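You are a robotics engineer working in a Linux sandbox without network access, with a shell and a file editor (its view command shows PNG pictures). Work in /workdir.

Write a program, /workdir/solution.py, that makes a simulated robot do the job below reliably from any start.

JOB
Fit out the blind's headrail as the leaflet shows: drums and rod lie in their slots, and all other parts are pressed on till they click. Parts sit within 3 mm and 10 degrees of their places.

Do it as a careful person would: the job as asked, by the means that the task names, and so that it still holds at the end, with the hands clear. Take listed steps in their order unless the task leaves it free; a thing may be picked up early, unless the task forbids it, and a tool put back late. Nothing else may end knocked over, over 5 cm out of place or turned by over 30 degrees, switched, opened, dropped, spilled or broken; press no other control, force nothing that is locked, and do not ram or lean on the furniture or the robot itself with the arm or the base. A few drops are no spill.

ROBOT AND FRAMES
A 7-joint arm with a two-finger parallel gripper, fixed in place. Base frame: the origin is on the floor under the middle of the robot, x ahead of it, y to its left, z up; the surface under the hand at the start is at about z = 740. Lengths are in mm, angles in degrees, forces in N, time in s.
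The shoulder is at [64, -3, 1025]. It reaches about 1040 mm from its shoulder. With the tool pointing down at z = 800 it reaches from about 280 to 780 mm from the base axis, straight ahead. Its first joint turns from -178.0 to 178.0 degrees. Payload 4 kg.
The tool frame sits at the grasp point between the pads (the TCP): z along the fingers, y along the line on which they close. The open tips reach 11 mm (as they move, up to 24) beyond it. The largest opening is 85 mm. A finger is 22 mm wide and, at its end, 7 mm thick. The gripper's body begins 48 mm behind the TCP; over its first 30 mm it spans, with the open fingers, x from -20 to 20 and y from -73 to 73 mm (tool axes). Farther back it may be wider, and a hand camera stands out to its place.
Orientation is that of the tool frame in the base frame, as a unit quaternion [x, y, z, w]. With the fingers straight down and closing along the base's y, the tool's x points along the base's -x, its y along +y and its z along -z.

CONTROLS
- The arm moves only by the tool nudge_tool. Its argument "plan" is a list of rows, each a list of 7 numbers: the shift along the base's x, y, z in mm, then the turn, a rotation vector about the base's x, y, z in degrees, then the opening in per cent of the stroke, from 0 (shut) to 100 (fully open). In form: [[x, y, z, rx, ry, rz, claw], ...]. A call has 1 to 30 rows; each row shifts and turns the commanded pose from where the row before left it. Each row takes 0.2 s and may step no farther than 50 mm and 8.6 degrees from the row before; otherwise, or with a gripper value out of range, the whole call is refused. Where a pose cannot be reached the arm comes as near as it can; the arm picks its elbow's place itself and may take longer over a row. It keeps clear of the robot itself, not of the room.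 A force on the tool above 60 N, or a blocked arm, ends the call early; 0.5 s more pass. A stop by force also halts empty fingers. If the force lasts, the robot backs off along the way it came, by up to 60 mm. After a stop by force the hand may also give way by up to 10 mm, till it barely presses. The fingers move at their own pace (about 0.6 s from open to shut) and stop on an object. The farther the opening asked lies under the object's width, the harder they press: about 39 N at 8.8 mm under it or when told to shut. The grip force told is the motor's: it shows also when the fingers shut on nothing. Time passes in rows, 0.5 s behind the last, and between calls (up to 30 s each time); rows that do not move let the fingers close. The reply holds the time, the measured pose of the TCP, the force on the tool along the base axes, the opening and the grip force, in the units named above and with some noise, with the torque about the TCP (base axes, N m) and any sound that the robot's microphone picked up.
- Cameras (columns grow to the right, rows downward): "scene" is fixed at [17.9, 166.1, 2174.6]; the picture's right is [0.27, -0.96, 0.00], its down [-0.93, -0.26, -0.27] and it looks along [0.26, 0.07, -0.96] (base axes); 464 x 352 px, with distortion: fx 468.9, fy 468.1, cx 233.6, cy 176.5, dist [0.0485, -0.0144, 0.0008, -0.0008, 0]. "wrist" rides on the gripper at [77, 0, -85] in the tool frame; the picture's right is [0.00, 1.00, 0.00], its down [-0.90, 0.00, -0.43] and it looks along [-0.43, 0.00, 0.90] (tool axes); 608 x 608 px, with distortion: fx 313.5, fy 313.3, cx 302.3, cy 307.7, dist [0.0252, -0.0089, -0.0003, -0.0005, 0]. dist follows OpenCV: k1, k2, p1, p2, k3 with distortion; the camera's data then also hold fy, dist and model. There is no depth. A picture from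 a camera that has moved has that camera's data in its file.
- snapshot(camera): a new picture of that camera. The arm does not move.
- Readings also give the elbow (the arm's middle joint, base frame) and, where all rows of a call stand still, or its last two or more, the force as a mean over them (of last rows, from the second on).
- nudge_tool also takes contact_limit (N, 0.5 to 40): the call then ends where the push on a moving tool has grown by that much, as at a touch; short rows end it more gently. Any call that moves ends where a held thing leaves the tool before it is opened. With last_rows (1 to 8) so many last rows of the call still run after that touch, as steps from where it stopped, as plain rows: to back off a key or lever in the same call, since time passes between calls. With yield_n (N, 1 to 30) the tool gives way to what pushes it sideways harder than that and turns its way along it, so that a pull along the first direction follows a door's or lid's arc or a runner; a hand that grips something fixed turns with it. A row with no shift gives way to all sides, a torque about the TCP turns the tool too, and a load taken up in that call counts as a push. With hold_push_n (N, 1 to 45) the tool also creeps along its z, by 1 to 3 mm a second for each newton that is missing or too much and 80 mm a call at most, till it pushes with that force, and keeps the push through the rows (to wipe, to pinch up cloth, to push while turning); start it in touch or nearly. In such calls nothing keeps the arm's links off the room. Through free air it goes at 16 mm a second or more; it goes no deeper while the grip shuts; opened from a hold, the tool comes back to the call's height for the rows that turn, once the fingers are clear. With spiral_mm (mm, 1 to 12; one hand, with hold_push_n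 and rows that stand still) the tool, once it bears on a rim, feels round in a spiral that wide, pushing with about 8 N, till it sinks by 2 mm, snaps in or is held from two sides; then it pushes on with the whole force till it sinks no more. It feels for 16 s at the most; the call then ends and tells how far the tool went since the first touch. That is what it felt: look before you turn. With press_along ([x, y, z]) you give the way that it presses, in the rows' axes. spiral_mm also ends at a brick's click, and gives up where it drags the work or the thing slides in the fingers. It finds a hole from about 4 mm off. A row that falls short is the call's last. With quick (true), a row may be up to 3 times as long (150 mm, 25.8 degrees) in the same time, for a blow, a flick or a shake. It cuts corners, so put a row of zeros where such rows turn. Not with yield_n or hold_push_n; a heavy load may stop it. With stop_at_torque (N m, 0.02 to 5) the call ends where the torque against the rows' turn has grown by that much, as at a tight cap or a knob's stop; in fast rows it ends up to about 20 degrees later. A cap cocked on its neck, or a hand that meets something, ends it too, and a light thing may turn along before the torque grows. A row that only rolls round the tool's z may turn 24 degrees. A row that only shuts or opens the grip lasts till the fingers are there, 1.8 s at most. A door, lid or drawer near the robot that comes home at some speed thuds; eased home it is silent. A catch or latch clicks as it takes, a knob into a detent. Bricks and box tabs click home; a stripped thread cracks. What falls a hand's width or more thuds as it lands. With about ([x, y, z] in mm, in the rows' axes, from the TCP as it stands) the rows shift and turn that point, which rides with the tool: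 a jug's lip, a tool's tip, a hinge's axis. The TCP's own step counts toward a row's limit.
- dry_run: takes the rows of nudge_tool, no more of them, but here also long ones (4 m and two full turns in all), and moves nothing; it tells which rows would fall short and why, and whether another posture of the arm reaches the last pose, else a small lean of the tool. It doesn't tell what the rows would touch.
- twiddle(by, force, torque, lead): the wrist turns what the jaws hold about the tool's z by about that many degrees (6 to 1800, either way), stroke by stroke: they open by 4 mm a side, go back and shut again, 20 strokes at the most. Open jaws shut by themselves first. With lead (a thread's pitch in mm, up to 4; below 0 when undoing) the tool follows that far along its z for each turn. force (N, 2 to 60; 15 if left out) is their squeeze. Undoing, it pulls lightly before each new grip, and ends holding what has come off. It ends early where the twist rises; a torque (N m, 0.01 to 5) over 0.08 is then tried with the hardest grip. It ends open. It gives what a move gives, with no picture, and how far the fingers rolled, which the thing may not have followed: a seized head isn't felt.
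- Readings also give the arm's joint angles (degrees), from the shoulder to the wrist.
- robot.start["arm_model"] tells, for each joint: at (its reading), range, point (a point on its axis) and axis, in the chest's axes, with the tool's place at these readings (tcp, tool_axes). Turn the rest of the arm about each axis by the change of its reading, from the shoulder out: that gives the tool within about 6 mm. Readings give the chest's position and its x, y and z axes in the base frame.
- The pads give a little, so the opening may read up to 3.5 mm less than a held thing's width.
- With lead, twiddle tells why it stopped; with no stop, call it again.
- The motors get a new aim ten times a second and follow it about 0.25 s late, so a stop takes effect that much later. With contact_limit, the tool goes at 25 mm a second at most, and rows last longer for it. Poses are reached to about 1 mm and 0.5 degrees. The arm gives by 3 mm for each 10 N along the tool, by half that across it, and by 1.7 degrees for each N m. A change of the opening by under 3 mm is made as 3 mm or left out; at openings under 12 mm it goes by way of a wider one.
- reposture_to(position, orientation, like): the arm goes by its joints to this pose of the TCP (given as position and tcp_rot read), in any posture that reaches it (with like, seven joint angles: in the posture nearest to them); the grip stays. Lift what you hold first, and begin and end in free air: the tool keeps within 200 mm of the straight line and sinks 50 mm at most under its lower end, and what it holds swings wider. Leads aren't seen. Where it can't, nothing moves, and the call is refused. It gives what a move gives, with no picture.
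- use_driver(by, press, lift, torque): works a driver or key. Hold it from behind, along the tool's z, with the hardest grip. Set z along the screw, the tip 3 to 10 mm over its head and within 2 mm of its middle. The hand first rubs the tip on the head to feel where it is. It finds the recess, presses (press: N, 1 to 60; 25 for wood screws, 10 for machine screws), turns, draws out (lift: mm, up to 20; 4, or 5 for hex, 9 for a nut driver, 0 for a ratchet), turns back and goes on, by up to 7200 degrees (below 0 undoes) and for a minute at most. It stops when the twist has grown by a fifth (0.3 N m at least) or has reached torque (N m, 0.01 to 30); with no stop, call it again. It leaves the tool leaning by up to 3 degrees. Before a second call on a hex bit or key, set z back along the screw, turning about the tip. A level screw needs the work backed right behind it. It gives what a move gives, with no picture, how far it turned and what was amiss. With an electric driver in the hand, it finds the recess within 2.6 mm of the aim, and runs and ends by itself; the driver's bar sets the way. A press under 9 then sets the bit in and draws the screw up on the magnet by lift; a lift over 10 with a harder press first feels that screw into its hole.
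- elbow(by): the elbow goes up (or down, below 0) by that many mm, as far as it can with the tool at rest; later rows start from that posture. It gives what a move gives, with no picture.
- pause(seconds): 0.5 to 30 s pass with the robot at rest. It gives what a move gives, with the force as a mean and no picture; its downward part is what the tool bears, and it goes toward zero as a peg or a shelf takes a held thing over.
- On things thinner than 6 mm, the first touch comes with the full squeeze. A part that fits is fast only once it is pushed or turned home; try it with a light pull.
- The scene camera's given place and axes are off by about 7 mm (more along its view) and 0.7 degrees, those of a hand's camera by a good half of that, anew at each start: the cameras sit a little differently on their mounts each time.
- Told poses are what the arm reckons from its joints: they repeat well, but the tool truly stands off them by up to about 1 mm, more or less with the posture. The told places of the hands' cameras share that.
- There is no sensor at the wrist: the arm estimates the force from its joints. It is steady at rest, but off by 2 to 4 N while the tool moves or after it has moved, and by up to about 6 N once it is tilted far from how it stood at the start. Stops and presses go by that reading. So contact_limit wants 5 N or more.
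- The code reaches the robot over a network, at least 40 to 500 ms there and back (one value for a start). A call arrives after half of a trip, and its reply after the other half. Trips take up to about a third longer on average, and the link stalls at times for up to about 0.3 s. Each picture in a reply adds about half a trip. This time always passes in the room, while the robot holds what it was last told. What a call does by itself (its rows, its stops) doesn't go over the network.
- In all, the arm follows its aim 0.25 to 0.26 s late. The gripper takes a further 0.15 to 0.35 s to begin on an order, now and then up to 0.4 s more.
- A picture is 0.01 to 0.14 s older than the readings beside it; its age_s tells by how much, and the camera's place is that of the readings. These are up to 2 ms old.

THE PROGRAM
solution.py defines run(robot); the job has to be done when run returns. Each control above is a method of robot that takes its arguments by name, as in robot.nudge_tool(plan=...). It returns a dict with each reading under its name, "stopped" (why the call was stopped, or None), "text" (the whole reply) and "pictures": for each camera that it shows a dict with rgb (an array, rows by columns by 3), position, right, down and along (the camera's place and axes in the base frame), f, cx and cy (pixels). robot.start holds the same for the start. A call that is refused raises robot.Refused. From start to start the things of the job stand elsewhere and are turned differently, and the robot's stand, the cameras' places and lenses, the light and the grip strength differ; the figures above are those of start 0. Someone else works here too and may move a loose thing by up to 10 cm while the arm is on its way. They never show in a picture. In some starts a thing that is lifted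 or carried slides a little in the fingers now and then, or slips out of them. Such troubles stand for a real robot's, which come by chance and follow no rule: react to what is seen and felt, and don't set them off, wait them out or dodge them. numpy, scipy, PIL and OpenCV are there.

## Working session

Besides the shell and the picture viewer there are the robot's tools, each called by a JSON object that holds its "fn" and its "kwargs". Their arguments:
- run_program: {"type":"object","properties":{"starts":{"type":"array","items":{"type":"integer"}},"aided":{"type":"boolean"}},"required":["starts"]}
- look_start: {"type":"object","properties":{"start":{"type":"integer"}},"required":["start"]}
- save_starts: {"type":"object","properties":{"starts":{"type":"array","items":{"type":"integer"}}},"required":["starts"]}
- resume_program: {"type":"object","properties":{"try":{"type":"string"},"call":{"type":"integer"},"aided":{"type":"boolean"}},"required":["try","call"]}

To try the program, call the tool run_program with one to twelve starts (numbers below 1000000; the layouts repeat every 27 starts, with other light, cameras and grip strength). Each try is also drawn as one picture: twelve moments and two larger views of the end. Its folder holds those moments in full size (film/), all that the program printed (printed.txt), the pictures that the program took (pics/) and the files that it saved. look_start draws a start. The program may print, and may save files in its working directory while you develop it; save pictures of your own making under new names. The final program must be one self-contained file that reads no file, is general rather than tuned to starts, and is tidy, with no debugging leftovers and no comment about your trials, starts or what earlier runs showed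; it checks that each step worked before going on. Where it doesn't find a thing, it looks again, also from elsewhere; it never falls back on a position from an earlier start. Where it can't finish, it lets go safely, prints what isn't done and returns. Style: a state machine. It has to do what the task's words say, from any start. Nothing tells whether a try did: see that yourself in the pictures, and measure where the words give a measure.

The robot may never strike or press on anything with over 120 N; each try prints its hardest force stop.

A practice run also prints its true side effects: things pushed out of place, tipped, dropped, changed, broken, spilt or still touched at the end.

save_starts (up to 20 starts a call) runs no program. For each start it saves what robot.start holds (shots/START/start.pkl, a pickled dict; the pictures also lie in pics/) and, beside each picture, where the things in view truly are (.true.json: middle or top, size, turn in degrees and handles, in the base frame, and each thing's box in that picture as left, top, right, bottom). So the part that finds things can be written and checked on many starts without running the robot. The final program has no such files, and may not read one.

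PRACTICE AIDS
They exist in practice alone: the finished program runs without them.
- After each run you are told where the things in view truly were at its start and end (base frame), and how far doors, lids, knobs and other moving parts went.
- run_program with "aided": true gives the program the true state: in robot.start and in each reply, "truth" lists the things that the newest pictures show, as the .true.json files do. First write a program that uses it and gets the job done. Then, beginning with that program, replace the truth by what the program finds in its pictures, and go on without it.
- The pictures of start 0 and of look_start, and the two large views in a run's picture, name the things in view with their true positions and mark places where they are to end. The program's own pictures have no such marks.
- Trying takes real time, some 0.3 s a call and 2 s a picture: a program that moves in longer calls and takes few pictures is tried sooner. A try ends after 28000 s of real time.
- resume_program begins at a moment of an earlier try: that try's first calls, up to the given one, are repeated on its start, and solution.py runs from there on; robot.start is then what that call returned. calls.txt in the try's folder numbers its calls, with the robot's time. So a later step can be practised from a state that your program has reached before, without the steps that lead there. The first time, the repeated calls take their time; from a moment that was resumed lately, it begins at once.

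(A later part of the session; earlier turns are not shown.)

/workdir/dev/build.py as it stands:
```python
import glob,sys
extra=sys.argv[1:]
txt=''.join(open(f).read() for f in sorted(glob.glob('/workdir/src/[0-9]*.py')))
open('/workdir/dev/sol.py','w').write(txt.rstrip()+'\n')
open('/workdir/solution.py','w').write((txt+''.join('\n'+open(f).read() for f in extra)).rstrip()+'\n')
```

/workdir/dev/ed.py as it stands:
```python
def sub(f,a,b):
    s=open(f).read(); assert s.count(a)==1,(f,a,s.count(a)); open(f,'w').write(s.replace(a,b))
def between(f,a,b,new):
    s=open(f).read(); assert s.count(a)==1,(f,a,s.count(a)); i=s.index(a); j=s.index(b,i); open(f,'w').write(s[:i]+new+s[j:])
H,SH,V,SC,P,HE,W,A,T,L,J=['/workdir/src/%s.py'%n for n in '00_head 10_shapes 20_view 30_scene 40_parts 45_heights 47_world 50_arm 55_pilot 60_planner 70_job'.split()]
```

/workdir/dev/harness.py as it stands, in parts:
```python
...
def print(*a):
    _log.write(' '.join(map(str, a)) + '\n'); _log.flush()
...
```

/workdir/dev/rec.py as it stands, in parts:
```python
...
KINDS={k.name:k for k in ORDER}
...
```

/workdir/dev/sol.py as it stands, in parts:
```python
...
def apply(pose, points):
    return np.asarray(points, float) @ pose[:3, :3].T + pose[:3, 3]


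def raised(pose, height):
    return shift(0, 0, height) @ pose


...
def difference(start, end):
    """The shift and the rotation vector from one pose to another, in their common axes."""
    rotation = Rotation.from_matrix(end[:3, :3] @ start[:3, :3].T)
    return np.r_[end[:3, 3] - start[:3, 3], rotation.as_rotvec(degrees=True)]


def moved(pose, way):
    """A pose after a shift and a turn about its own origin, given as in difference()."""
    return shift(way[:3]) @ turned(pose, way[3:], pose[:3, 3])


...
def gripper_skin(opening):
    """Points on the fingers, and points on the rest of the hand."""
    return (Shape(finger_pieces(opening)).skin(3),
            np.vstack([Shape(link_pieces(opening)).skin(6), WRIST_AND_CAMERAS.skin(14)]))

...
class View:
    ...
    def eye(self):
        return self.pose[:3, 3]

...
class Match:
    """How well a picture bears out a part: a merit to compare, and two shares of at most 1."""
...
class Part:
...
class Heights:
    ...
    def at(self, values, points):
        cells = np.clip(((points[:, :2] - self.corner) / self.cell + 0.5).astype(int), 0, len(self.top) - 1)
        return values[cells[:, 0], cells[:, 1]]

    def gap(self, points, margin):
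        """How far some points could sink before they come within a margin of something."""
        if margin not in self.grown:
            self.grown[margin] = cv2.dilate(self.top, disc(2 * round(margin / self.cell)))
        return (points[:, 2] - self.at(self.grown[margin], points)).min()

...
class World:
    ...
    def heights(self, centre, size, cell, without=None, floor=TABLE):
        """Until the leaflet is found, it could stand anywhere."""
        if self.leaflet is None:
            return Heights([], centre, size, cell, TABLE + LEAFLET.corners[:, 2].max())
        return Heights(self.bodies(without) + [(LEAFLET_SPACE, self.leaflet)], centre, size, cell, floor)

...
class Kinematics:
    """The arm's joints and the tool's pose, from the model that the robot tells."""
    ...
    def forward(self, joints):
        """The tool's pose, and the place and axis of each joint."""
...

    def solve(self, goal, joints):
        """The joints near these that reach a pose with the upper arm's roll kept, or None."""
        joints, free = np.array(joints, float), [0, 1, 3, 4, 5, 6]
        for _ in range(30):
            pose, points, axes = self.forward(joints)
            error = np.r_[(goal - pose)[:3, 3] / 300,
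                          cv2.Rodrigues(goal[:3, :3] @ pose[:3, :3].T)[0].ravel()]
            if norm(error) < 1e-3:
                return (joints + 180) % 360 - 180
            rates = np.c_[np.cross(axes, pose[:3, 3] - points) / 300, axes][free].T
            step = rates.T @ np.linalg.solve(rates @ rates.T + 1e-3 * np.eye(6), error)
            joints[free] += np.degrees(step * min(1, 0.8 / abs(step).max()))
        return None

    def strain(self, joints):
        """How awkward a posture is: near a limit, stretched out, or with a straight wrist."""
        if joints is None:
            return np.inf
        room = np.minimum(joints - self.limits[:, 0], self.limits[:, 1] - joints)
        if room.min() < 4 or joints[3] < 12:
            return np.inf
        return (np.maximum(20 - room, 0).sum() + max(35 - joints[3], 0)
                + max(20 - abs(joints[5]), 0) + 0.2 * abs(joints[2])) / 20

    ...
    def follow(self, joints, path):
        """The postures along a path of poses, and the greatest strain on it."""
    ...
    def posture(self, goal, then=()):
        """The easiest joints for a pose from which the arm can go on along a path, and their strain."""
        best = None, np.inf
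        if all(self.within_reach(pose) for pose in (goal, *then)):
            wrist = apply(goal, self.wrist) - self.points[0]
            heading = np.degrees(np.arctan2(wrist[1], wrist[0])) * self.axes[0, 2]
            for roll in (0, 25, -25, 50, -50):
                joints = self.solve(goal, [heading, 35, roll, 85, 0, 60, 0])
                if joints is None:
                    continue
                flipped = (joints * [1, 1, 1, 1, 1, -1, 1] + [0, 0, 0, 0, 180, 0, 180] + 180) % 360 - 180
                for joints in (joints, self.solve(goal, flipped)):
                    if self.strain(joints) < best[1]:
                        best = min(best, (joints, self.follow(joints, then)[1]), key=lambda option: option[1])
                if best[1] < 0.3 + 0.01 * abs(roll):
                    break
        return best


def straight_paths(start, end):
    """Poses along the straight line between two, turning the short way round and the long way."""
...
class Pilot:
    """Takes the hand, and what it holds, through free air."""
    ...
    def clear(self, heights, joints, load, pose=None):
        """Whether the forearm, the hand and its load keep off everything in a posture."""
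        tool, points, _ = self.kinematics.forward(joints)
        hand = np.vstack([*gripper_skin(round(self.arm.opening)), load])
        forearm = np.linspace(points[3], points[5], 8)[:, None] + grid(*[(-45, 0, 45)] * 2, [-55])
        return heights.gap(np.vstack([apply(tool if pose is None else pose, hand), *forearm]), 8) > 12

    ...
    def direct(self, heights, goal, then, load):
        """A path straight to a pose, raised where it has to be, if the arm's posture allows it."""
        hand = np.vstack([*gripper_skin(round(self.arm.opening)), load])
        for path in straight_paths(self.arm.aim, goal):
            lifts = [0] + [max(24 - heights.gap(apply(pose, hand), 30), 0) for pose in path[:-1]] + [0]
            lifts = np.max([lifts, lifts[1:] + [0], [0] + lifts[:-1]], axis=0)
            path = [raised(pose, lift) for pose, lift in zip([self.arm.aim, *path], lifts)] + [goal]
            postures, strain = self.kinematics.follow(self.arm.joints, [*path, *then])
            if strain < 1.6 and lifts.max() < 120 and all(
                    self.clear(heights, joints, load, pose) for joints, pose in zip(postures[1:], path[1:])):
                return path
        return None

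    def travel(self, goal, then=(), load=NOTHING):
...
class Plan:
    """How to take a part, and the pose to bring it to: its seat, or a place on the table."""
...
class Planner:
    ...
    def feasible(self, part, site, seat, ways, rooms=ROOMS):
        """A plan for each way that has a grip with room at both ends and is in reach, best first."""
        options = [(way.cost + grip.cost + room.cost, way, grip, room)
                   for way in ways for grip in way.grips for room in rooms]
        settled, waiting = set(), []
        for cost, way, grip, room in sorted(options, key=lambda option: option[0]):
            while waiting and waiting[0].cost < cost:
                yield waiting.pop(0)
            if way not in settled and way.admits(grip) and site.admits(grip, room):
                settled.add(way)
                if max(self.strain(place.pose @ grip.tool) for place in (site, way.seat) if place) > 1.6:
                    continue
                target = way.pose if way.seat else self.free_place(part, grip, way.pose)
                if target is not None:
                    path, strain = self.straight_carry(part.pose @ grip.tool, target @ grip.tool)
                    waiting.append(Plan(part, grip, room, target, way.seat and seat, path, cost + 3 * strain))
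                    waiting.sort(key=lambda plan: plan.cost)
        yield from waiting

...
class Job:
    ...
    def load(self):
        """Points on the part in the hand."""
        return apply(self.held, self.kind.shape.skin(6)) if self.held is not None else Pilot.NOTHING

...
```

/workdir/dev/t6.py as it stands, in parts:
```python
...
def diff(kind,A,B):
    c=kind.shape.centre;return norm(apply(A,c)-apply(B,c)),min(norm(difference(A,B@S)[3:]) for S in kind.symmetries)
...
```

```bash
cd /workdir/dev && export OMP_NUM_THREADS=1 && cat rec.py | head -40 && cat t70.py && cat > t71.py <<'E'
from rec import *
import pickle, glob
from sol import *
np.set_printoptions(precision=0, suppress=True, linewidth=200)
for d in sorted(glob.glob('../runs/033_start*')):
    R = load(d.split('/')[-1]); K = Kinematics(R['start'])
    import __main__
    mv, fl = pickle.load(open(d + '/diag.pkl', 'rb'))
    print(d, len(mv), len(fl), R['start']['arm_model']['range'])
    for j, a, steps, j2, st in mv:
        if norm(np.sum(np.abs(steps), 0)) > 300 and abs(j2[2]-j[2])>8:
            print(j, '->', j2, len(steps), st)
E
python3 t71.py 2>&1 | head -90
```

```text
from util import *
KINDS={k.name:k for k in ORDER}
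def load(d):
    d=d if '/' in d else sorted(glob.glob(f'/workdir/runs/{d}*'))[0]
    return pickle.load(open(d+'/rec.pkl','rb'))
def at(R,i):
    r=R['rec'][i];m=Mount.__new__(Mount);m.told=R['told'];m.pose=r['mount']
    v=View(dict(r['pic'],rgb=cv2.imdecode(r['pic']['rgb'],1)),m,r['opening']);w=World();w.rail,w.leaflet,w.wood=r['rail'],r['leaflet'],r['wood']
    w.parts=[Part(KINDS[n],p,Match(0,1,1),.5,True,False,s) for n,p,s in r["parts"]];w.footings=[p[:3,3] for q in R["rec"][:i+1] for n,p,s in q["parts"] if not s];return r,v,w
def crop(im,u,h,k=1): 
    c=cv2.getRectSubPix(np.ascontiguousarray(im),(2*h,2*h),tuple(map(float,u)));return cv2.resize(c,None,fx=k,fy=k,interpolation=cv2.INTER_CUBIC) if k!=1 else c
from rec import *
import re
n=0;tot=0
for d in sorted(glob.glob('/workdir/runs/02[0-6]_*')):
    if not os.path.exists(d+'/rec.pkl'): continue
    try: R=pickle.load(open(d+'/rec.pkl','rb'))
    except Exception: continue
    rail=R['rec'][-1]['rail'];del R
    if rail is None: continue
    blocks=re.split(r'\n(?=[A-Z_]+ t=)',open(d+'/log.txt').read());plan=''
    for b in blocks:
        if b.startswith('APPROACH'): plan=(re.findall(r'plan (\w+).*lean (\S+).*path (\d+)',b) or [''])[0]
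        if b.startswith('CARRY'):
            tot+=1;P=np.array([[float(x) for x in m.split()] for m in re.findall(r'repo -> \[([^\]]*)\]',b)])
            if len(P):
                n+=1;Q=apply(inv(rail),P);print(os.path.basename(d)[:3],d[-3:],b.split('\n')[0][6:26],plan,len(P),'zmax %.0f ymin %.0f xmax %.0f'%(Q[:,2].max(),Q[:,1].min(),abs(Q[:,0]).max()))
print(n,tot)
../runs/033_start122 240 2 [[-175.0, 175.0], [-126.0, 126.0], [-175.0, 175.0], [2.0, 145.0], [-175.0, 175.0], [-117.0, 117.0], [-175.0, 175.0]]
[ 20.  36. -66.  93.  34.  74.  63.] -> [ 24.  20. -11.  96.   4.  64. -98.] 47 survey
[ 79.  59.  -2.  47.   7.  66. 151.] -> [ 49.  56.  40.  61. -29.  82.  31.] 41 carry
[ 63.  38. -14. 101.  36.  59.  40.] -> [-31.  74. -47.  74. -10.  79. 123.] 18 carry
[ 80.  60.   9.  41.  -8.  79. -34.] -> [ 39.  43. -13.  78.  10.  60.  81.] 23 carry
[ 40.  44. -12.  79.  10.  58.  81.] -> [79. 58.  4. 56. -4. 52.  2.] 16 examine
[ 12.  51. -37.  74.  31.  65.  83.] -> [ 58.  38. -22.  97.  13.  63. -13.] 16 examine
[  73.   33.   35.  105.  -24.   50. -117.] -> [19. 49. -1. 64.  1. 67. 25.] 32 carry
[ 60.  30.  29. 112. -21.  42. -58.] -> [ 57.  46. -18.  77.  15.  60.  58.] 38 carry
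[ 57.  45. -17.  78.  14.  59.  58.] -> [ 12.  50.  16.  67. -12.  79.   9.] 32 examine
[   8.   45.    2.   78.   -2.   57. -152.] -> [ 20.  58. -64.  85.  54.  71.  44.] 59 carry
[ 20.  56. -63.  85.  52.  71.  45.] -> [ 14.  71. -39.  33.  40.  68. -12.] 29 examine
[  18.   68.    1.   34.  -18.   52. -146.] -> [ -18.   42.  -22.  100.  -24.   24. -106.] 14 carry
../runs/033_start126 290 3 [[-175.0, 175.0], [-126.0, 126.0], [-175.0, 175.0], [2.0, 145.0], [-175.0, 175.0], [-117.0, 117.0], [-175.0, 175.0]]
[-72.  12. -18.  78.   4.  75.  -3.] -> [-32.  24. -39.  94.  16.  68. -15.] 18 survey
[-88.  17. -50. 106.  14.  64.  81.] -> [-77.  20.   1.  93.  -1.  66. -93.] 47 survey
[-69.  42. -16.  88.  13.  52.   3.] -> [-20.  49. -25.  72.  17.  78. -12.] 18 examine
[ -7.  40.   0.  86.   0.  54. 121.] -> [-54.  50.  40.  75. -33.  67.  52.] 35 carry
[-26.  39.  14.  90. -11.  52.  -2.] -> [-86.  53.  27.  61. -19.  85.  13.] 22 examine
[-47.  56.   1.  57.   4.  81.  18.] -> [-92.  48. -12.  74.  10.  74.  89.] 14 examine
[-78.  34.   3. 100.  -2.  45. -11.] -> [-48.  39. -10.  91.   9.  50. -11.] 14 carry
[ -77.   68.    2.   28.  -10.   77. -131.] -> [-72.  50. -29.  75.  24.  71.  -5.] 38 carry
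[-81.  54. -22.  54.  18.  75.  -9.] -> [-54.  46. -30.  74.  23.  66. -16.] 14 examine
[-56.  39.   4.  88.  -2.  53. 106.] -> [ -2.  44.  19.  78. -12.  75.  11.] 16 examine
[-11.  37.   2.  90.  -2.  53. -67.] -> [-89.  48. -30.  73.  24.  65. 102.] 32 carry
[-88.  49. -29.  73.  24.  64. 103.] -> [-33.  40. -11.  88.   7.  67.  -5.] 18 examine
[-30.  40.  -2.  86.   2.  54. -18.] -> [-86.  61.  10.  42.  -8.  92.   4.] 22 examine
[-14.  38.  35.  98. -26.  53. -76.] -> [-88.  65.  22.  34. -18.  98.   8.] 20 examine
[-84.  39.   3.  90.  -3.  51. -71.] -> [-84.  46. -50.  96.  40.  58.  64.] 44 carry
[-84.  45. -50.  96.  40.  58.  65.] -> [-96.  71. -16.  21.  15.  89.  -2.] 32 examine
../runs/033_start128 226 5 [[-175.0, 175.0], [-126.0, 126.0], [-175.0, 175.0], [2.0, 145.0], [-175.0, 175.0], [-117.0, 117.0], [-175.0, 175.0]]
[ 38.  24. -44.  97.  18.  66.  78.] -> [ 39.  11.   2. 107.  -1.  61. -94.] 47 survey
[82. 60. -9. 43.  8. 76. 22.] -> [55. 38.  6. 90. -4. 52. -3.] 16 carry
[55. 39.  5. 91. -4. 50. -4.] -> [83. 56. -5. 58.  5. 51. -2.] 16 examine
[ 57.  52. -37.  72.  31.  66. 130.] -> [ 25.  67.  10.  29.  -8. 100.   3.] 47 examine
[ 73.  64. -40.  41.  36.  82. 122.] -> [  77.   42.   17.   80.  -13.   61. -102.] 56 carry
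[ 48.  39. -11.  89.  14.  54.  70.] -> [79. 61.  1. 48. -1. 56.  2.] 16 examine
[ 55.  75. -36.  37.  -9.  54.  74.] -> [-11.  55. -49. 105.  -4.  51. 114.] 20 carry
[  40.   65.   60.   56.  128.  -82. -116.] -> [ 89.  44.  50.  96. 142. -59. -71.] 16 carry
[ 89.  43.  51.  96. 142. -59. -71.] -> [  37.   67.   65.   63.  114.  -68. -147.] 32 examine
../runs/033_start137 258 3 [[-175.0, 175.0], [-126.0, 126.0], [-175.0, 175.0], [2.0, 145.0], [-175.0, 175.0], [-117.0, 117.0], [-175.0, 175.0]]
[ 18.  28. -23.  75.  10.  80. 140.] -> [ 0.  1.  8. 92. -0. 72.  1.] 44 find_rail
[ 0.  1.  8. 92. -0. 72.  1.] -> [ 36.  19. -18.  98.   6.  64.  -5.] 18 survey
[ -3.   3.  -9. 118.   1.  59.  96.] -> [-12.  12.  25. 108.  -6.  62. -87.] 50 survey
[-38.   1. -16. 131.   0.  48.  46.] -> [  6.  46. -39.  92.  28.  69.  72.] 26 examine
[ 23.  28. -16. 112.  12.  41.  -2.] -> [-13.  31.  -3. 103.   2.  46.   9.] 14 carry
[  9.  32. -36. 111.  26.  44.  31.] -> [-35.  37. -11.  92.   8.  51.  22.] 18 carry
[ -13.   48.   28.   86.  -42.   25. -154.] -> [  60.   67.   16.   63.   15.  104. -150.] 30 carry
[ -9.  52. -73. 110.  56.  65.  82.] -> [-56.  46. -37.  84.  30.  60.  12.] 38 carry
[-45.  47. -35.  76.  28.  65. -20.] -> [-13.  44. -44.  88.  34.  62. -27.] 14 examine
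[ 60.  29.  35. 112. -23.  46. -72.] -> [-12.  30.  -2. 103.   1.  47.  99.] 32 carry
[-12.  31.  -3. 103.   2.  46.  99.] -> [42. 52. 10. 64. -9. 65.  6.] 18 examine
[37. 47.  3. 70. -3. 64. 86.] -> [-20.  36.  13.  92. -10.  54. 127.] 22 carry
[ 21.  34.  -4.  97.   3.  48. -26.] -> [-49.  50.  14.  69. -10.  77.   7.] 24 examine
[-51.  42.  -1.  85.   1.  53.  89.] -> [  4.  30. -16. 108.  12.  44.  64.] 20 carry
[  4.  30. -16. 108.  12.  44.  64.] -> [-26.  54.  16.  60. -12.  83.   8.] 32 examine
[-69.  31. -24. 112.  18.  41.  53.] -> [-34.  35. -42. 110.  32.  46.  64.] 14 carry
[-34.  35. -43. 110.  31.  48.  65.] -> [-50.  44.  -4.  81.   2.  70.  -2.] 35 examine
```

```bash
cd /workdir/dev && export OMP_NUM_THREADS=1 && cat > t72.py <<'E'
from rec import *
import pickle, glob
from sol import *
np.set_printoptions(precision=1, suppress=True, linewidth=200)
data=[]
for d in sorted(glob.glob('../runs/033_start*')):
    R = load(d.split('/')[-1]); K = Kinematics(R['start'])
    mv, fl = pickle.load(open(d + '/diag.pkl', 'rb'))
    for j, a, steps, j2, st in mv:
        if norm(np.sum(np.abs(steps), 0)) > 150: data.append((K,j,a,steps,j2))
pickle.dump([(K.__dict__,j,a,s,j2) for K,j,a,s,j2 in data],open('../tmp/moves.pkl','wb'))
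def solve(K,goal,joints,w):
    joints=np.array(joints,float)
    for _ in range(30):
        pose,points,axes=K.forward(joints)
        error=np.r_[(goal-pose)[:3,3]/300,cv2.Rodrigues(goal[:3,:3]@pose[:3,:3].T)[0].ravel()]
        if norm(error)<1e-3: return joints
        rates=np.c_[np.cross(axes,pose[:3,3]-points)/300,axes].T
        step=w*(rates.T@np.linalg.solve((rates*w)@rates.T+1e-3*np.eye(6),error))
        joints+=np.degrees(step*min(1,0.8/abs(step).max()))
    return joints
def pred(K,j,a,steps,w):
    p=a
    for s in steps:
        p=moved(p,s); j=solve(K,p,j,w)
    return j
print(len(data))
for name,w in (('fixed',[1,1,0,1,1,1,1]),('min',[1]*7),('half',[1,1,.5,1,1,1,1]),('w2',[1,1,1,1,2,2,2]),('w.5',[1,1,1,1,.5,.5,.5])):
    E=np.array([pred(K,j,a,s,np.array(w,float))-j2 for K,j,a,s,j2 in data])
    print(name,'rms',np.sqrt((E**2).mean(0)),'p90',np.percentile(abs(E),90,axis=0),'max',abs(E).max(0))
E
python3 t72.py 2>&1 | head -90
```

```text
236
fixed rms [16.5  6.4 29.3  1.4 29.2 16.7 24.7] p90 [30.2  9.9 50.6  1.4 38.5 10.  33.3] max [ 60.2  37.8 120.3  17.8 201.5 134.5 173.1]
min rms [3.9 3.5 7.2 1.  7.9 6.1 8.5] p90 [1.2 0.5 2.  0.6 1.3 0.7 1. ] max [35.6 38.5 71.5 14.8 69.6 69.  96.2]
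half rms [ 5.6  3.9 10.   1.1  8.8  6.4  9. ] p90 [ 8.1  3.6 13.2  0.7 10.3  3.   8. ] max [35.7 39.5 71.8 14.8 63.  69.2 87.2]
w2 rms [ 7.3  3.3 12.4  1.1 18.1  9.7 15.5] p90 [11.4  4.2 18.1  0.8 13.2  4.3 11.9] max [ 46.6  27.4  74.7  15.2 192.  119.9 166.9]
w.5 rms [ 8.5  5.1 14.5  1.1 12.8  8.3 11.9] p90 [12.2  7.  21.4  0.8 14.3  5.5 11.7] max [ 50.6  35.5  79.4  14.8  77.2  70.7 103.5]
```

```bash
cd /workdir/dev && export OMP_NUM_THREADS=1 && cat > t73.py <<'E'
from rec import *
import pickle, glob
from sol import *
np.set_printoptions(precision=0, suppress=True, linewidth=200)
data=[]
for kd,j,a,s,j2 in pickle.load(open('../tmp/moves.pkl','rb')):
    K=Kinematics.__new__(Kinematics);K.__dict__=kd;data.append((K,j,a,s,j2))
def solve(K,goal,joints,w=np.ones(7)):
    joints=np.array(joints,float)
    for _ in range(30):
        pose,points,axes=K.forward(joints)
        error=np.r_[(goal-pose)[:3,3]/300,cv2.Rodrigues(goal[:3,:3]@pose[:3,:3].T)[0].ravel()]
        if norm(error)<1e-3: return joints
        rates=np.c_[np.cross(axes,pose[:3,3]-points)/300,axes].T
        step=w*(rates.T@np.linalg.solve((rates*w)@rates.T+1e-3*np.eye(6),error))
        joints+=np.degrees(step*min(1,0.8/abs(step).max()))
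    return joints
for K,j,a,s,j2 in data:
    p=a;J=[j]
    for st in s:
        p=moved(p,st);J.append(solve(K,p,J[-1]))
    J=np.array(J)
    if abs(J[-1]-j2).max()>4:
        print(j,'->',j2,'pred',J[-1],len(s),'\n     min',J.min(0),'max',J.max(0),'minabs6',abs(J[:,5]).min().round(),'minabs2',abs(J[:,1]).min().round(),'maxstep',abs(np.diff(J,axis=0)).max().round())
E
python3 t73.py 2>&1 | head -90
```

```text
[ 89.  51.  32.  69. -23.  81.  17.] -> [ 109.   48.   67.  125. -100.   48. -174.] pred [ 111.   52.   74.  126. -100.   54. -175.] 65 
     min [  89.   50.   32.   69. -100.   54. -176.] max [112.  54.  74. 126. -23.  83.  17.] minabs6 54.0 minabs2 50.0 maxstep 4.0
[ 50.  44.   1.  80.  -1.  56. -94.] -> [  75.   33.   -4.  134.  134.   31. -123.] pred [  79.   33.    2.  134.  138.   29. -128.] 35 
     min [  50.   31.   -3.   79.   -1.   17. -128.] max [ 91.  44.  17. 134. 138.  60. -67.] minabs6 17.0 minabs2 31.0 maxstep 16.0
[ 74.  67. -47.  49.  67.  86.  67.] -> [110.  57.  15. 101. -76. -45.  21.] pred [137.  77.  67. 102.  -6.   0. -76.] 34 
     min [ 47.  42. -57.  37.  -6. -20. -76.] max [138.  77.  67. 110.  67.  91.  67.] minabs6 0.0 minabs2 42.0 maxstep 26.0
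[ 64.  56. -17.  68.  21.  29.  82.] -> [ 108.   75.   33.   49.   36.   49. -100.] pred [118.  87.  75.  50. -21.  46. -72.] 30 
     min [ 64.  54. -17.  50. -22.  14. -72.] max [119.  87.  75.  74.  21.  46.  82.] minabs6 14.0 minabs2 54.0 maxstep 7.0
[  40.   42.  -26.   96. -137.  -66. -146.] -> [ 66.  62. -38. 127. -87. -98.  -1.] pred [  59.   68.  -49.  127.  -85. -110.   -0.] 46 
     min [   9.   37.  -62.   79. -138. -110. -146.] max [ 59.  68. -26. 127. -85. -50.   9.] minabs6 50.0 minabs2 37.0 maxstep 7.0
[  -1.   46.  -77.  134. -101.  -48.  101.] -> [  98.   26.   44.  144. -176.   16.  -32.] pred [ 134.   64.   84.  129. -238.  -26.  -19.] 42 
     min [  -3.   19.  -77.  114. -241.  -57.  -19.] max [ 134.   64.   84.  143. -101.   16.  101.] minabs6 0.0 minabs2 19.0 maxstep 14.0
[-24.  32. -25. 124. -76. -17. -18.] -> [  -6.   56.   -5.   62. -156.  -79. -137.] pred [   0.   55.    8.   63. -166.  -77. -131.] 53 
     min [ -24.   31.  -25.   63. -166.  -77. -131.] max [  0.  55.   8. 124. -76. -16. -11.] minabs6 16.0 minabs2 31.0 maxstep 6.0
[-89.  32.  24. 120.  88. -17.   6.] -> [-106.   58.    4.   58.  157.  -82.  136.] pred [-110.   58.   -5.   58.  165.  -80.  132.] 53 
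     min [-110.   31.   -5.   58.   88.  -80.    5.] max [-89.  58.  25. 120. 165. -17. 132.] minabs6 17.0 minabs2 31.0 maxstep 5.0
[-103.   -4.  -41.  126.  -14.   23.   17.] -> [-81.  54. -22.  54.  18.  75.  -9.] pred [-84.  56. -29.  54.  24.  76. -12.] 12 
     min [-106.   -4.  -47.   54.  -14.   23.  -18.] max [-84.  56. -29. 126.  25.  76.  17.] minabs6 23.0 minabs2 4.0 maxstep 18.0
[ 33.  -4. -13. 126. -10.  22.  54.] -> [63. 49. -8. 62.  6. 69. -3.] pred [ 59.  51. -19.  62.  15.  70.  -8.] 12 
     min [ 32.  -4. -22.  62. -10.  22.  -8.] max [ 59.  51. -12. 126.  23.  70.  54.] minabs6 22.0 minabs2 2.0 maxstep 22.0
[ 61.  38. -43. 121.  90.  43.  61.] -> [109.  55.   3.  93. -90. -51.  37.] pred [145.  80.  75.  95. -45.  18. -42.] 40 
     min [ 51.  38. -46.  79. -45. -14. -42.] max [145.  80.  75. 121.  90.  66.  70.] minabs6 2.0 minabs2 38.0 maxstep 11.0
[  -8.   17.   -3.  132.   18.   36. -127.] -> [-38.   1. -16. 131.   0.  48.  46.] pred [-42.   1. -20. 131.   1.  48.  47.] 35 
     min [ -42.    1.  -20.  131.    0.   33. -127.] max [ -8.  17.  -3. 137.  19.  48.  47.] minabs6 33.0 minabs2 1.0 maxstep 6.0
[  9.  32. -10. 113.  22.  59.  18.] -> [  80.   76.   52.   67.   -3.   99. -126.] pred [  78.   74.   46.   67.    1.   98. -130.] 34 
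     min [   4.   16.  -10.   67.    1.   16. -130.] max [ 91.  74.  46. 136.  28.  98.  18.] minabs6 16.0 minabs2 16.0 maxstep 13.0
[ 52.  34.  -2. 108.  15.  61.  19.] -> [ 100.   72.   56.   93.    3.   68. -118.] pred [ 106.   83.   73.   93.  -14.   70. -101.] 34 
     min [  42.   18.   -2.   93.  -15.    6. -101.] max [116.  83.  73. 138.  15.  70.  19.] minabs6 6.0 minabs2 18.0 maxstep 9.0
[-28.  54.  47.  72. -33.  83.  25.] -> [ -11.   55.   77.  128. -102.   59. -174.] pred [ -10.   60.   84.  128. -102.   67. -175.] 65 
     min [ -29.   54.   47.   72. -102.   67. -176.] max [ -9.  60.  85. 128. -33.  90.  25.] minabs6 67.0 minabs2 54.0 maxstep 4.0
```

```bash
cd /workdir/dev && export OMP_NUM_THREADS=1 && cat > e1.py <<'E'
from ed import *
sub(A,'''    def solve(self, goal, joints):
        """The joints near these that reach a pose with the upper arm's roll kept, or None."""
        joints, free = np.array(joints, float), [0, 1, 3, 4, 5, 6]
''','''    def solve(self, goal, joints, keep_roll=False):
        """The joints that reach a pose with the least motion from these, as the arm itself would
        choose them, or None. The upper arm's roll may be kept instead."""
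        joints, free = np.array(joints, float), [k for k in range(7) if k != 2 or not keep_roll]
''')
sub(A,"joints = self.solve(goal, [heading, 35, roll, 85, 0, 60, 0])","joints = self.solve(goal, [heading, 35, roll, 85, 0, 60, 0], keep_roll=True)")
sub(A,"for joints in (joints, self.solve(goal, flipped)):","for joints in (joints, self.solve(goal, flipped, keep_roll=True)):")
E
python3 e1.py && cd .. && python3 dev/build.py && cd dev && cat > t74.py <<'E'
from rec import *
import pickle, glob
from sol import *
np.set_printoptions(precision=0, suppress=True, linewidth=200)
class FA: pass
for d in sorted(glob.glob('../runs/033_start*')):
    R = load(d.split('/')[-1]); K = Kinematics(R['start'])
    mv, fl = pickle.load(open(d + '/diag.pkl', 'rb'))
    for f in fl:
        r,v,w=at(R,f['pic']); w.parts=[Part(KINDS[n],p,Match(0,1,1),.5,True,False,s) for n,p,s in f['parts']]
        arm=FA();arm.kinematics=K;arm.joints=f['joints'];arm.aim=f['aim'];arm.opening=f['opening']
        P=Pilot(arm,w);heights=w.heights(np.zeros(3),2400,4,floor=P.FLOOR);load_=f['load'];goal=f['goal']
        print(d[-3:],f['kind'],'seat' if f['seat'] else 'table','planpath',len(f['path']),f['joints'],'->',P.direct(heights,goal,f['then'],load_) is not None)
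        hand=np.vstack([*gripper_skin(round(arm.opening)),load_])
        for path,dry in zip(straight_paths(arm.aim,goal),f['dry']):
            lifts=[0]+[max(24-heights.gap(apply(pose,hand),30),0) for pose in path[:-1]]+[0]
            lifts=np.max([lifts,lifts[1:]+[0],[0]+lifts[:-1]],axis=0)
            path=[raised(pose,lift) for pose,lift in zip([arm.aim,*path],lifts)]+[goal]
            post,s=K.follow(arm.joints,[*path,*f['then']])
            print('    ',len(path),'strain %.2f'%s,len(post),post[-1] if post else '','lift %.0f'%lifts.max(),''.join('.X'[not P.clear(heights,j,load_,p)] for j,p in zip(post[1:],path[1:])),dry[:12])
E
python3 t74.py
```

```text
122 tilt rod seat planpath 16 [ 40.  58. -11.  46.   9.  77.  87.] -> False
     15 strain 0.26 16 [ 63.  49.  23.  82. -22.  53. -79.] lift 146 .............. every row is
     15 strain inf 7 [ 36.  48. -28.  51.  21.  85. 161.] lift 93 ...... would fall s
122 drum clip table planpath 13 [ 108.   74.   33.   50.   36.   48. -100.] -> False
     12 strain inf 0  lift 21  every row is
     29 strain inf 0  lift 24  every row is
126 tilt gear seat planpath 14 [ -9.  39.   7.  88.  -5.  53. -12.] -> True
     13 strain 0.37 14 [-54.  50. -34.  90.  33.  50. 142.] lift 4 ............ every row is
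     16 strain 0.64 17 [  -4.   54.   52.   93.  -48.   59. -153.] lift 4 ............... every row is
126 cord lock table planpath 26 [-106.   57.    4.   58.  157.  -82.  136.] -> True
     16 strain inf 3 [-98.  50.   6.  67. 167. -73. 144.] lift 7 .. would fall s
     25 strain 0.86 26 [-104.   68.   27.  115.   76.  -90.   -6.] lift 7 ........................ every row is
126 valance hook table planpath 16 [-104.   70.    1.   28.  -21.   97.  -54.] -> False
     15 strain inf 12 [-122.   45.  -24.  114.   29.  -22.    5.] lift 9 ........... every row is
     26 strain inf 11 [ -87.   68.   32.   29.  -26.   99. -166.] lift 9 .......... would fall s
128 tilt rod seat planpath 16 [ 38.  52. -24.  62.  20.  70.  75.] -> False
     14 strain inf 8 [ 30.  45. -49.  67.  33.  82. 166.] lift 129 ....... would fall s
     15 strain 0.24 16 [ 63.  44.  12.  92. -11.  46. -91.] lift 191 .............. every row is
128 drum clip table planpath 11 [ 73.  35.  -0. 111.  35.  53.  41.] -> True
     10 strain 0.47 11 [-22.  73. -43. 114. -23.  32. 137.] lift 7 ......... every row is
     31 strain inf 11 [ 18.  36. -49. 113.  37.  49. 171.] lift 7 .......... would fall s
128 end brace table planpath 14 [ 69.  31. -22. 118.  59.  42.  56.] -> True
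     13 strain 0.60 14 [-24.  82. -53. 119. -11.  23. 124.] lift 10 ............ every row is
     28 strain inf 8 [ 27.  42. -58. 108.  44.  55. 163.] lift 10 ....... would fall s
128 end brace table planpath 14 [ 86.  28. -17. 124.  60.  38.  54.] -> True
     13 strain 0.56 14 [ -2.  83. -51. 113. -13.  27. 127.] lift 6 ............ every row is
     28 strain inf 8 [ 42.  41. -56. 111.  44.  51. 165.] lift 6 ....... would fall s
128 valance hook table planpath 18 [ 12.  66.  23.  39. -42.  92. -55.] -> True
     16 strain 1.39 17 [-43.  91. -67.  97.  31.   6.  66.] lift 9 ............... every row is
     25 strain inf 10 [  28.   69.   50.   33.  -41.   98. -157.] lift 9 ......... would fall s
137 valance hook table planpath 23 [-52.  24.   2. 131. -55.  31. -54.] -> True
     19 strain inf 10 [ -27.   52.   43.   78.  -32.   86. -170.] lift 9 ......... would fall s
     22 strain 1.38 23 [-103.  106.  -97.   60.   43.   83.   90.] lift 9 ..................... every row is
137 valance hook table planpath 14 [-38.  44.  26.  89. -14.  75.  18.] -> True
     13 strain 0.45 14 [-113.   69.  -29.  108.  -42.   48.  154.] lift 9 ............ every row is
     28 strain inf 19 [ -28.   68.   70.   77.  -46.  110. -151.] lift 9 .................. would fall s
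137 valance hook table planpath 18 [-55.  29.   8. 124. 100. -24. 117.] -> True
     17 strain 0.81 18 [ -60.   72.   35.   78.  106. -101.  -20.] lift 9 ................ every row is
     24 strain inf 8 [-41.  36.  15.  95. 167. -52. 118.] lift 9 ....... would fall s
```

```bash
cd /workdir/dev && export OMP_NUM_THREADS=1 && cat > e2.py <<'E'
from ed import *
sub(A,'''        """How awkward a posture is: near a limit, stretched out, or with a straight wrist."""''',
'''        """How awkward a posture is: near a limit, low, stretched out, twisted or with a straight wrist."""''')
sub(A,'''        return (np.maximum(20 - room, 0).sum() + max(35 - joints[3], 0)
                + max(20 - abs(joints[5]), 0) + 0.2 * abs(joints[2])) / 20''',
'''        return (np.maximum(20 - room, 0).sum() + max(joints[1] - 80, 0) + max(35 - joints[3], 0)
                + 0.2 * abs(joints[2]) + max(20 - abs(joints[5]), 0)) / 20''')
sub(T,'''        """A path straight to a pose, raised where it has to be, if the arm's posture allows it."""
        hand = np.vstack([*gripper_skin(round(self.arm.opening)), load])
''','''        """A path straight to a pose, raised where it has to be, if the arm's posture allows it.
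        With a load an awkward posture will do, since a swing would take that high and wide."""
        hand, awkward = np.vstack([*gripper_skin(round(self.arm.opening)), load]), None
''')
sub(T,'''            if strain < 1.6 and lifts.max() < 120 and all(
                    self.clear(heights, joints, load, pose) for joints, pose in zip(postures[1:], path[1:])):
                return path
        return None
''','''            if strain < 3 and lifts.max() < 120 and all(
                    self.clear(heights, joints, load, pose) for joints, pose in zip(postures[1:], path[1:])):
                if strain < 1.6:
                    return path
                awkward = awkward or path
        return awkward if len(load) else None
''')
sub(L,'''                    waiting.append(Plan(part, grip, room, target, way.seat and seat, path, cost + 3 * strain))
''','''                    sweep = np.radians(norm(difference(part.pose, target)[3:])) * part.kind.shape.radius
                    cost += 3 * strain + sweep / 100
                    waiting.append(Plan(part, grip, room, target, way.seat and seat, path, cost))
''')
E
python3 e2.py && cd .. && python3 dev/build.py && cd dev && python3 t74.py | grep -v '^  ' && cd .. && python3 dev/build.py dev/harness.py dev/diag.py && cat dev/harness.py | head -70
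```

```text
122 tilt rod seat planpath 16 [ 40.  58. -11.  46.   9.  77.  87.] -> False
122 drum clip table planpath 13 [ 108.   74.   33.   50.   36.   48. -100.] -> False
126 tilt gear seat planpath 14 [ -9.  39.   7.  88.  -5.  53. -12.] -> True
126 cord lock table planpath 26 [-106.   57.    4.   58.  157.  -82.  136.] -> True
126 valance hook table planpath 16 [-104.   70.    1.   28.  -21.   97.  -54.] -> False
128 tilt rod seat planpath 16 [ 38.  52. -24.  62.  20.  70.  75.] -> False
128 drum clip table planpath 11 [ 73.  35.  -0. 111.  35.  53.  41.] -> True
128 end brace table planpath 14 [ 69.  31. -22. 118.  59.  42.  56.] -> True
128 end brace table planpath 14 [ 86.  28. -17. 124.  60.  38.  54.] -> True
128 valance hook table planpath 18 [ 12.  66.  23.  39. -42.  92. -55.] -> True
137 valance hook table planpath 23 [-52.  24.   2. 131. -55.  31. -54.] -> True
137 valance hook table planpath 14 [-38.  44.  26.  89. -14.  75.  18.] -> True
137 valance hook table planpath 18 [-55.  29.   8. 124. 100. -24. 117.] -> True


# ---- development harness
import pickle, time, builtins, resource
np.set_printoptions(precision=2, suppress=True, linewidth=200)
_log = open('log.txt', 'w'); _rec = []; _job = [None]; _t = [0]
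def print(*a):
    _log.write(' '.join(map(str, a)) + '\n'); _log.flush()
def _f(v): return '[' + ' '.join('%.1f' % x for x in v) + ']'
class _Robot:
    def __init__(s, r): s.r, s.start, s.Refused, s.n, s.pics = r, r.start, r.Refused, 0, 0
    def call(s, name, k):
        s.n += 1
        try: r = getattr(s.r, name)(**k)
        except s.Refused as e: print('    REFUSED', name, e, _f(k.get('position', [])), _f(k.get('like', [])), 'from', _f(_job[0].arm.joints)); raise
        _t[0] = r.get('t', _t[0])
        if name == 'snapshot':
            j = _job[0]; w = j.world
            p = r['pictures'][k['camera']]
            _rec.append(dict(pic=dict(p, rgb=cv2.imencode('.png', np.asarray(p['rgb'], np.uint8))[1]), truth=r.get('truth'), opening=j.arm.opening, mount=j.arm.mount.pose.copy(), state=j._state, rail=w.rail, leaflet=w.leaflet, wood=w.wood,
                             parts=[(p.kind.name, p.pose, p.seat) for p in w.parts], held=j.held, kind=j.kind and j.kind.name, seat=j.seat, n=s.n))
            print('    pic', len(_rec) - 1)
        else:
            what = _f(np.sum(k['plan'], 0)[:6]) + ' c%.0f' % k['plan'][-1][6] if name == 'nudge_tool' else name[:4]
            heard = [l for l in r['text'].split('\n') if 'heard' in l]
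            print('    %d %s -> %s F%s o%.1f' % (s.n, what, _f(r['position']), _f(r.get('mean force', r['force'])), r['opening']), (r['stopped'] or '')[:90], *heard)
        return r
    def __getattr__(s, name): return lambda **k: s.call(name, k)
def _wrap(name):
    f = getattr(Job, name)
    def g(self):
        self._state = name; t = time.process_time()
        print(name.upper(), 't=%.0f' % _t[0], self.kind.name if self.kind else '', self.seat or '')
        r = f(self)
        if name == 'approach':
            p = self.plan; T = self.part.pose @ p.grip.tool
            print('  plan', 'seat' if p.seat else 'table', 'axis', _f(p.grip.tool[:3, 1]), 'lean %.0f>%.0f' % (angle_between(T[:3, 2], -Z), angle_between((p.target @ p.grip.tool)[:3, 2], -Z)), 'tip', _f(apply(p.grip.tool, [0, 0, tip_depth(p.grip.width)])), 'w%.1f' % p.grip.width, 'slack', p.room.slack, 'flat' if p.grip.flat else 'PINCH', 'edges %.2f' % self.part.match.edges, 'path', len(p.path))
        if time.process_time() - t > 5: print('  cpu %.0f' % (time.process_time() - t))
        return r
    setattr(Job, name, g)
for _s in State:
    if hasattr(Job, _s.value): _wrap(_s.value)
_hp = Evidence.held_part
def _tr(self, part, *a, **k):
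    p = _hp(self, part, *a, **k); T = inv(self.view.tool)
    print('  track', _f(difference(T @ part.pose, T @ p.pose)), 'edges %.2f colour %.2f' % (p.match.edges, p.match.colour)); return p
Evidence.held_part = _tr
_ras = Job.rail_as_seen
def _rs(self, *a, **k):
    r = _ras(self, *a, **k); S = shift(self.seat)
    print('  rail', _f(difference(S, inv(self.world.rail) @ r @ S))); return r
Job.rail_as_seen = _rs
_fit = fit
def fit(views, shape, pose, spread, *a, **k):
    r = _fit(views, shape, pose, spread, *a, **k)
    if _job[0]._state in ('verify', 'inspect') and shape is not RAIL: print('  verify', _f(difference(pose, r[0])), 'support %.2f' % r[1].mean(), len(r[1]))
    return r
def run(robot):
    import traceback
    job = _job[0] = Job(_Robot(robot)); job._state = ''
    try: job.run()
    except Exception: print(traceback.format_exc()); builtins.print(traceback.format_exc()[-600:])
    finally:
        pickle.dump(dict(rec=_rec, told=job.arm.mount.told, start={k: v for k, v in robot.start.items() if k != 'pictures'}), open('rec.pkl', 'wb'))
        builtins.print('left', len(job.world.open_seats()), 'troubles', sum(job.troubles.values()), 'cpu %.0f' % time.process_time(), 'MB', resource.getrusage(resource.RUSAGE_SELF).ru_maxrss >> 10)
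_study = World.study
def _st(self, part, views):
    ok = _study(self, part, views); p = ok
    print("  study", bool(ok), *([p.kind.name, 'rough' * p.rough, 'at', _f(apply(inv(self.rail), p.middle)), 'up', _f(p.up), 'was', _f(part.up), 'moved %.1f' % norm(p.middle - part.middle), 'edges %.2f colour %.2f' % (p.match.edges, p.match.colour)] if ok else []))
    return ok
```

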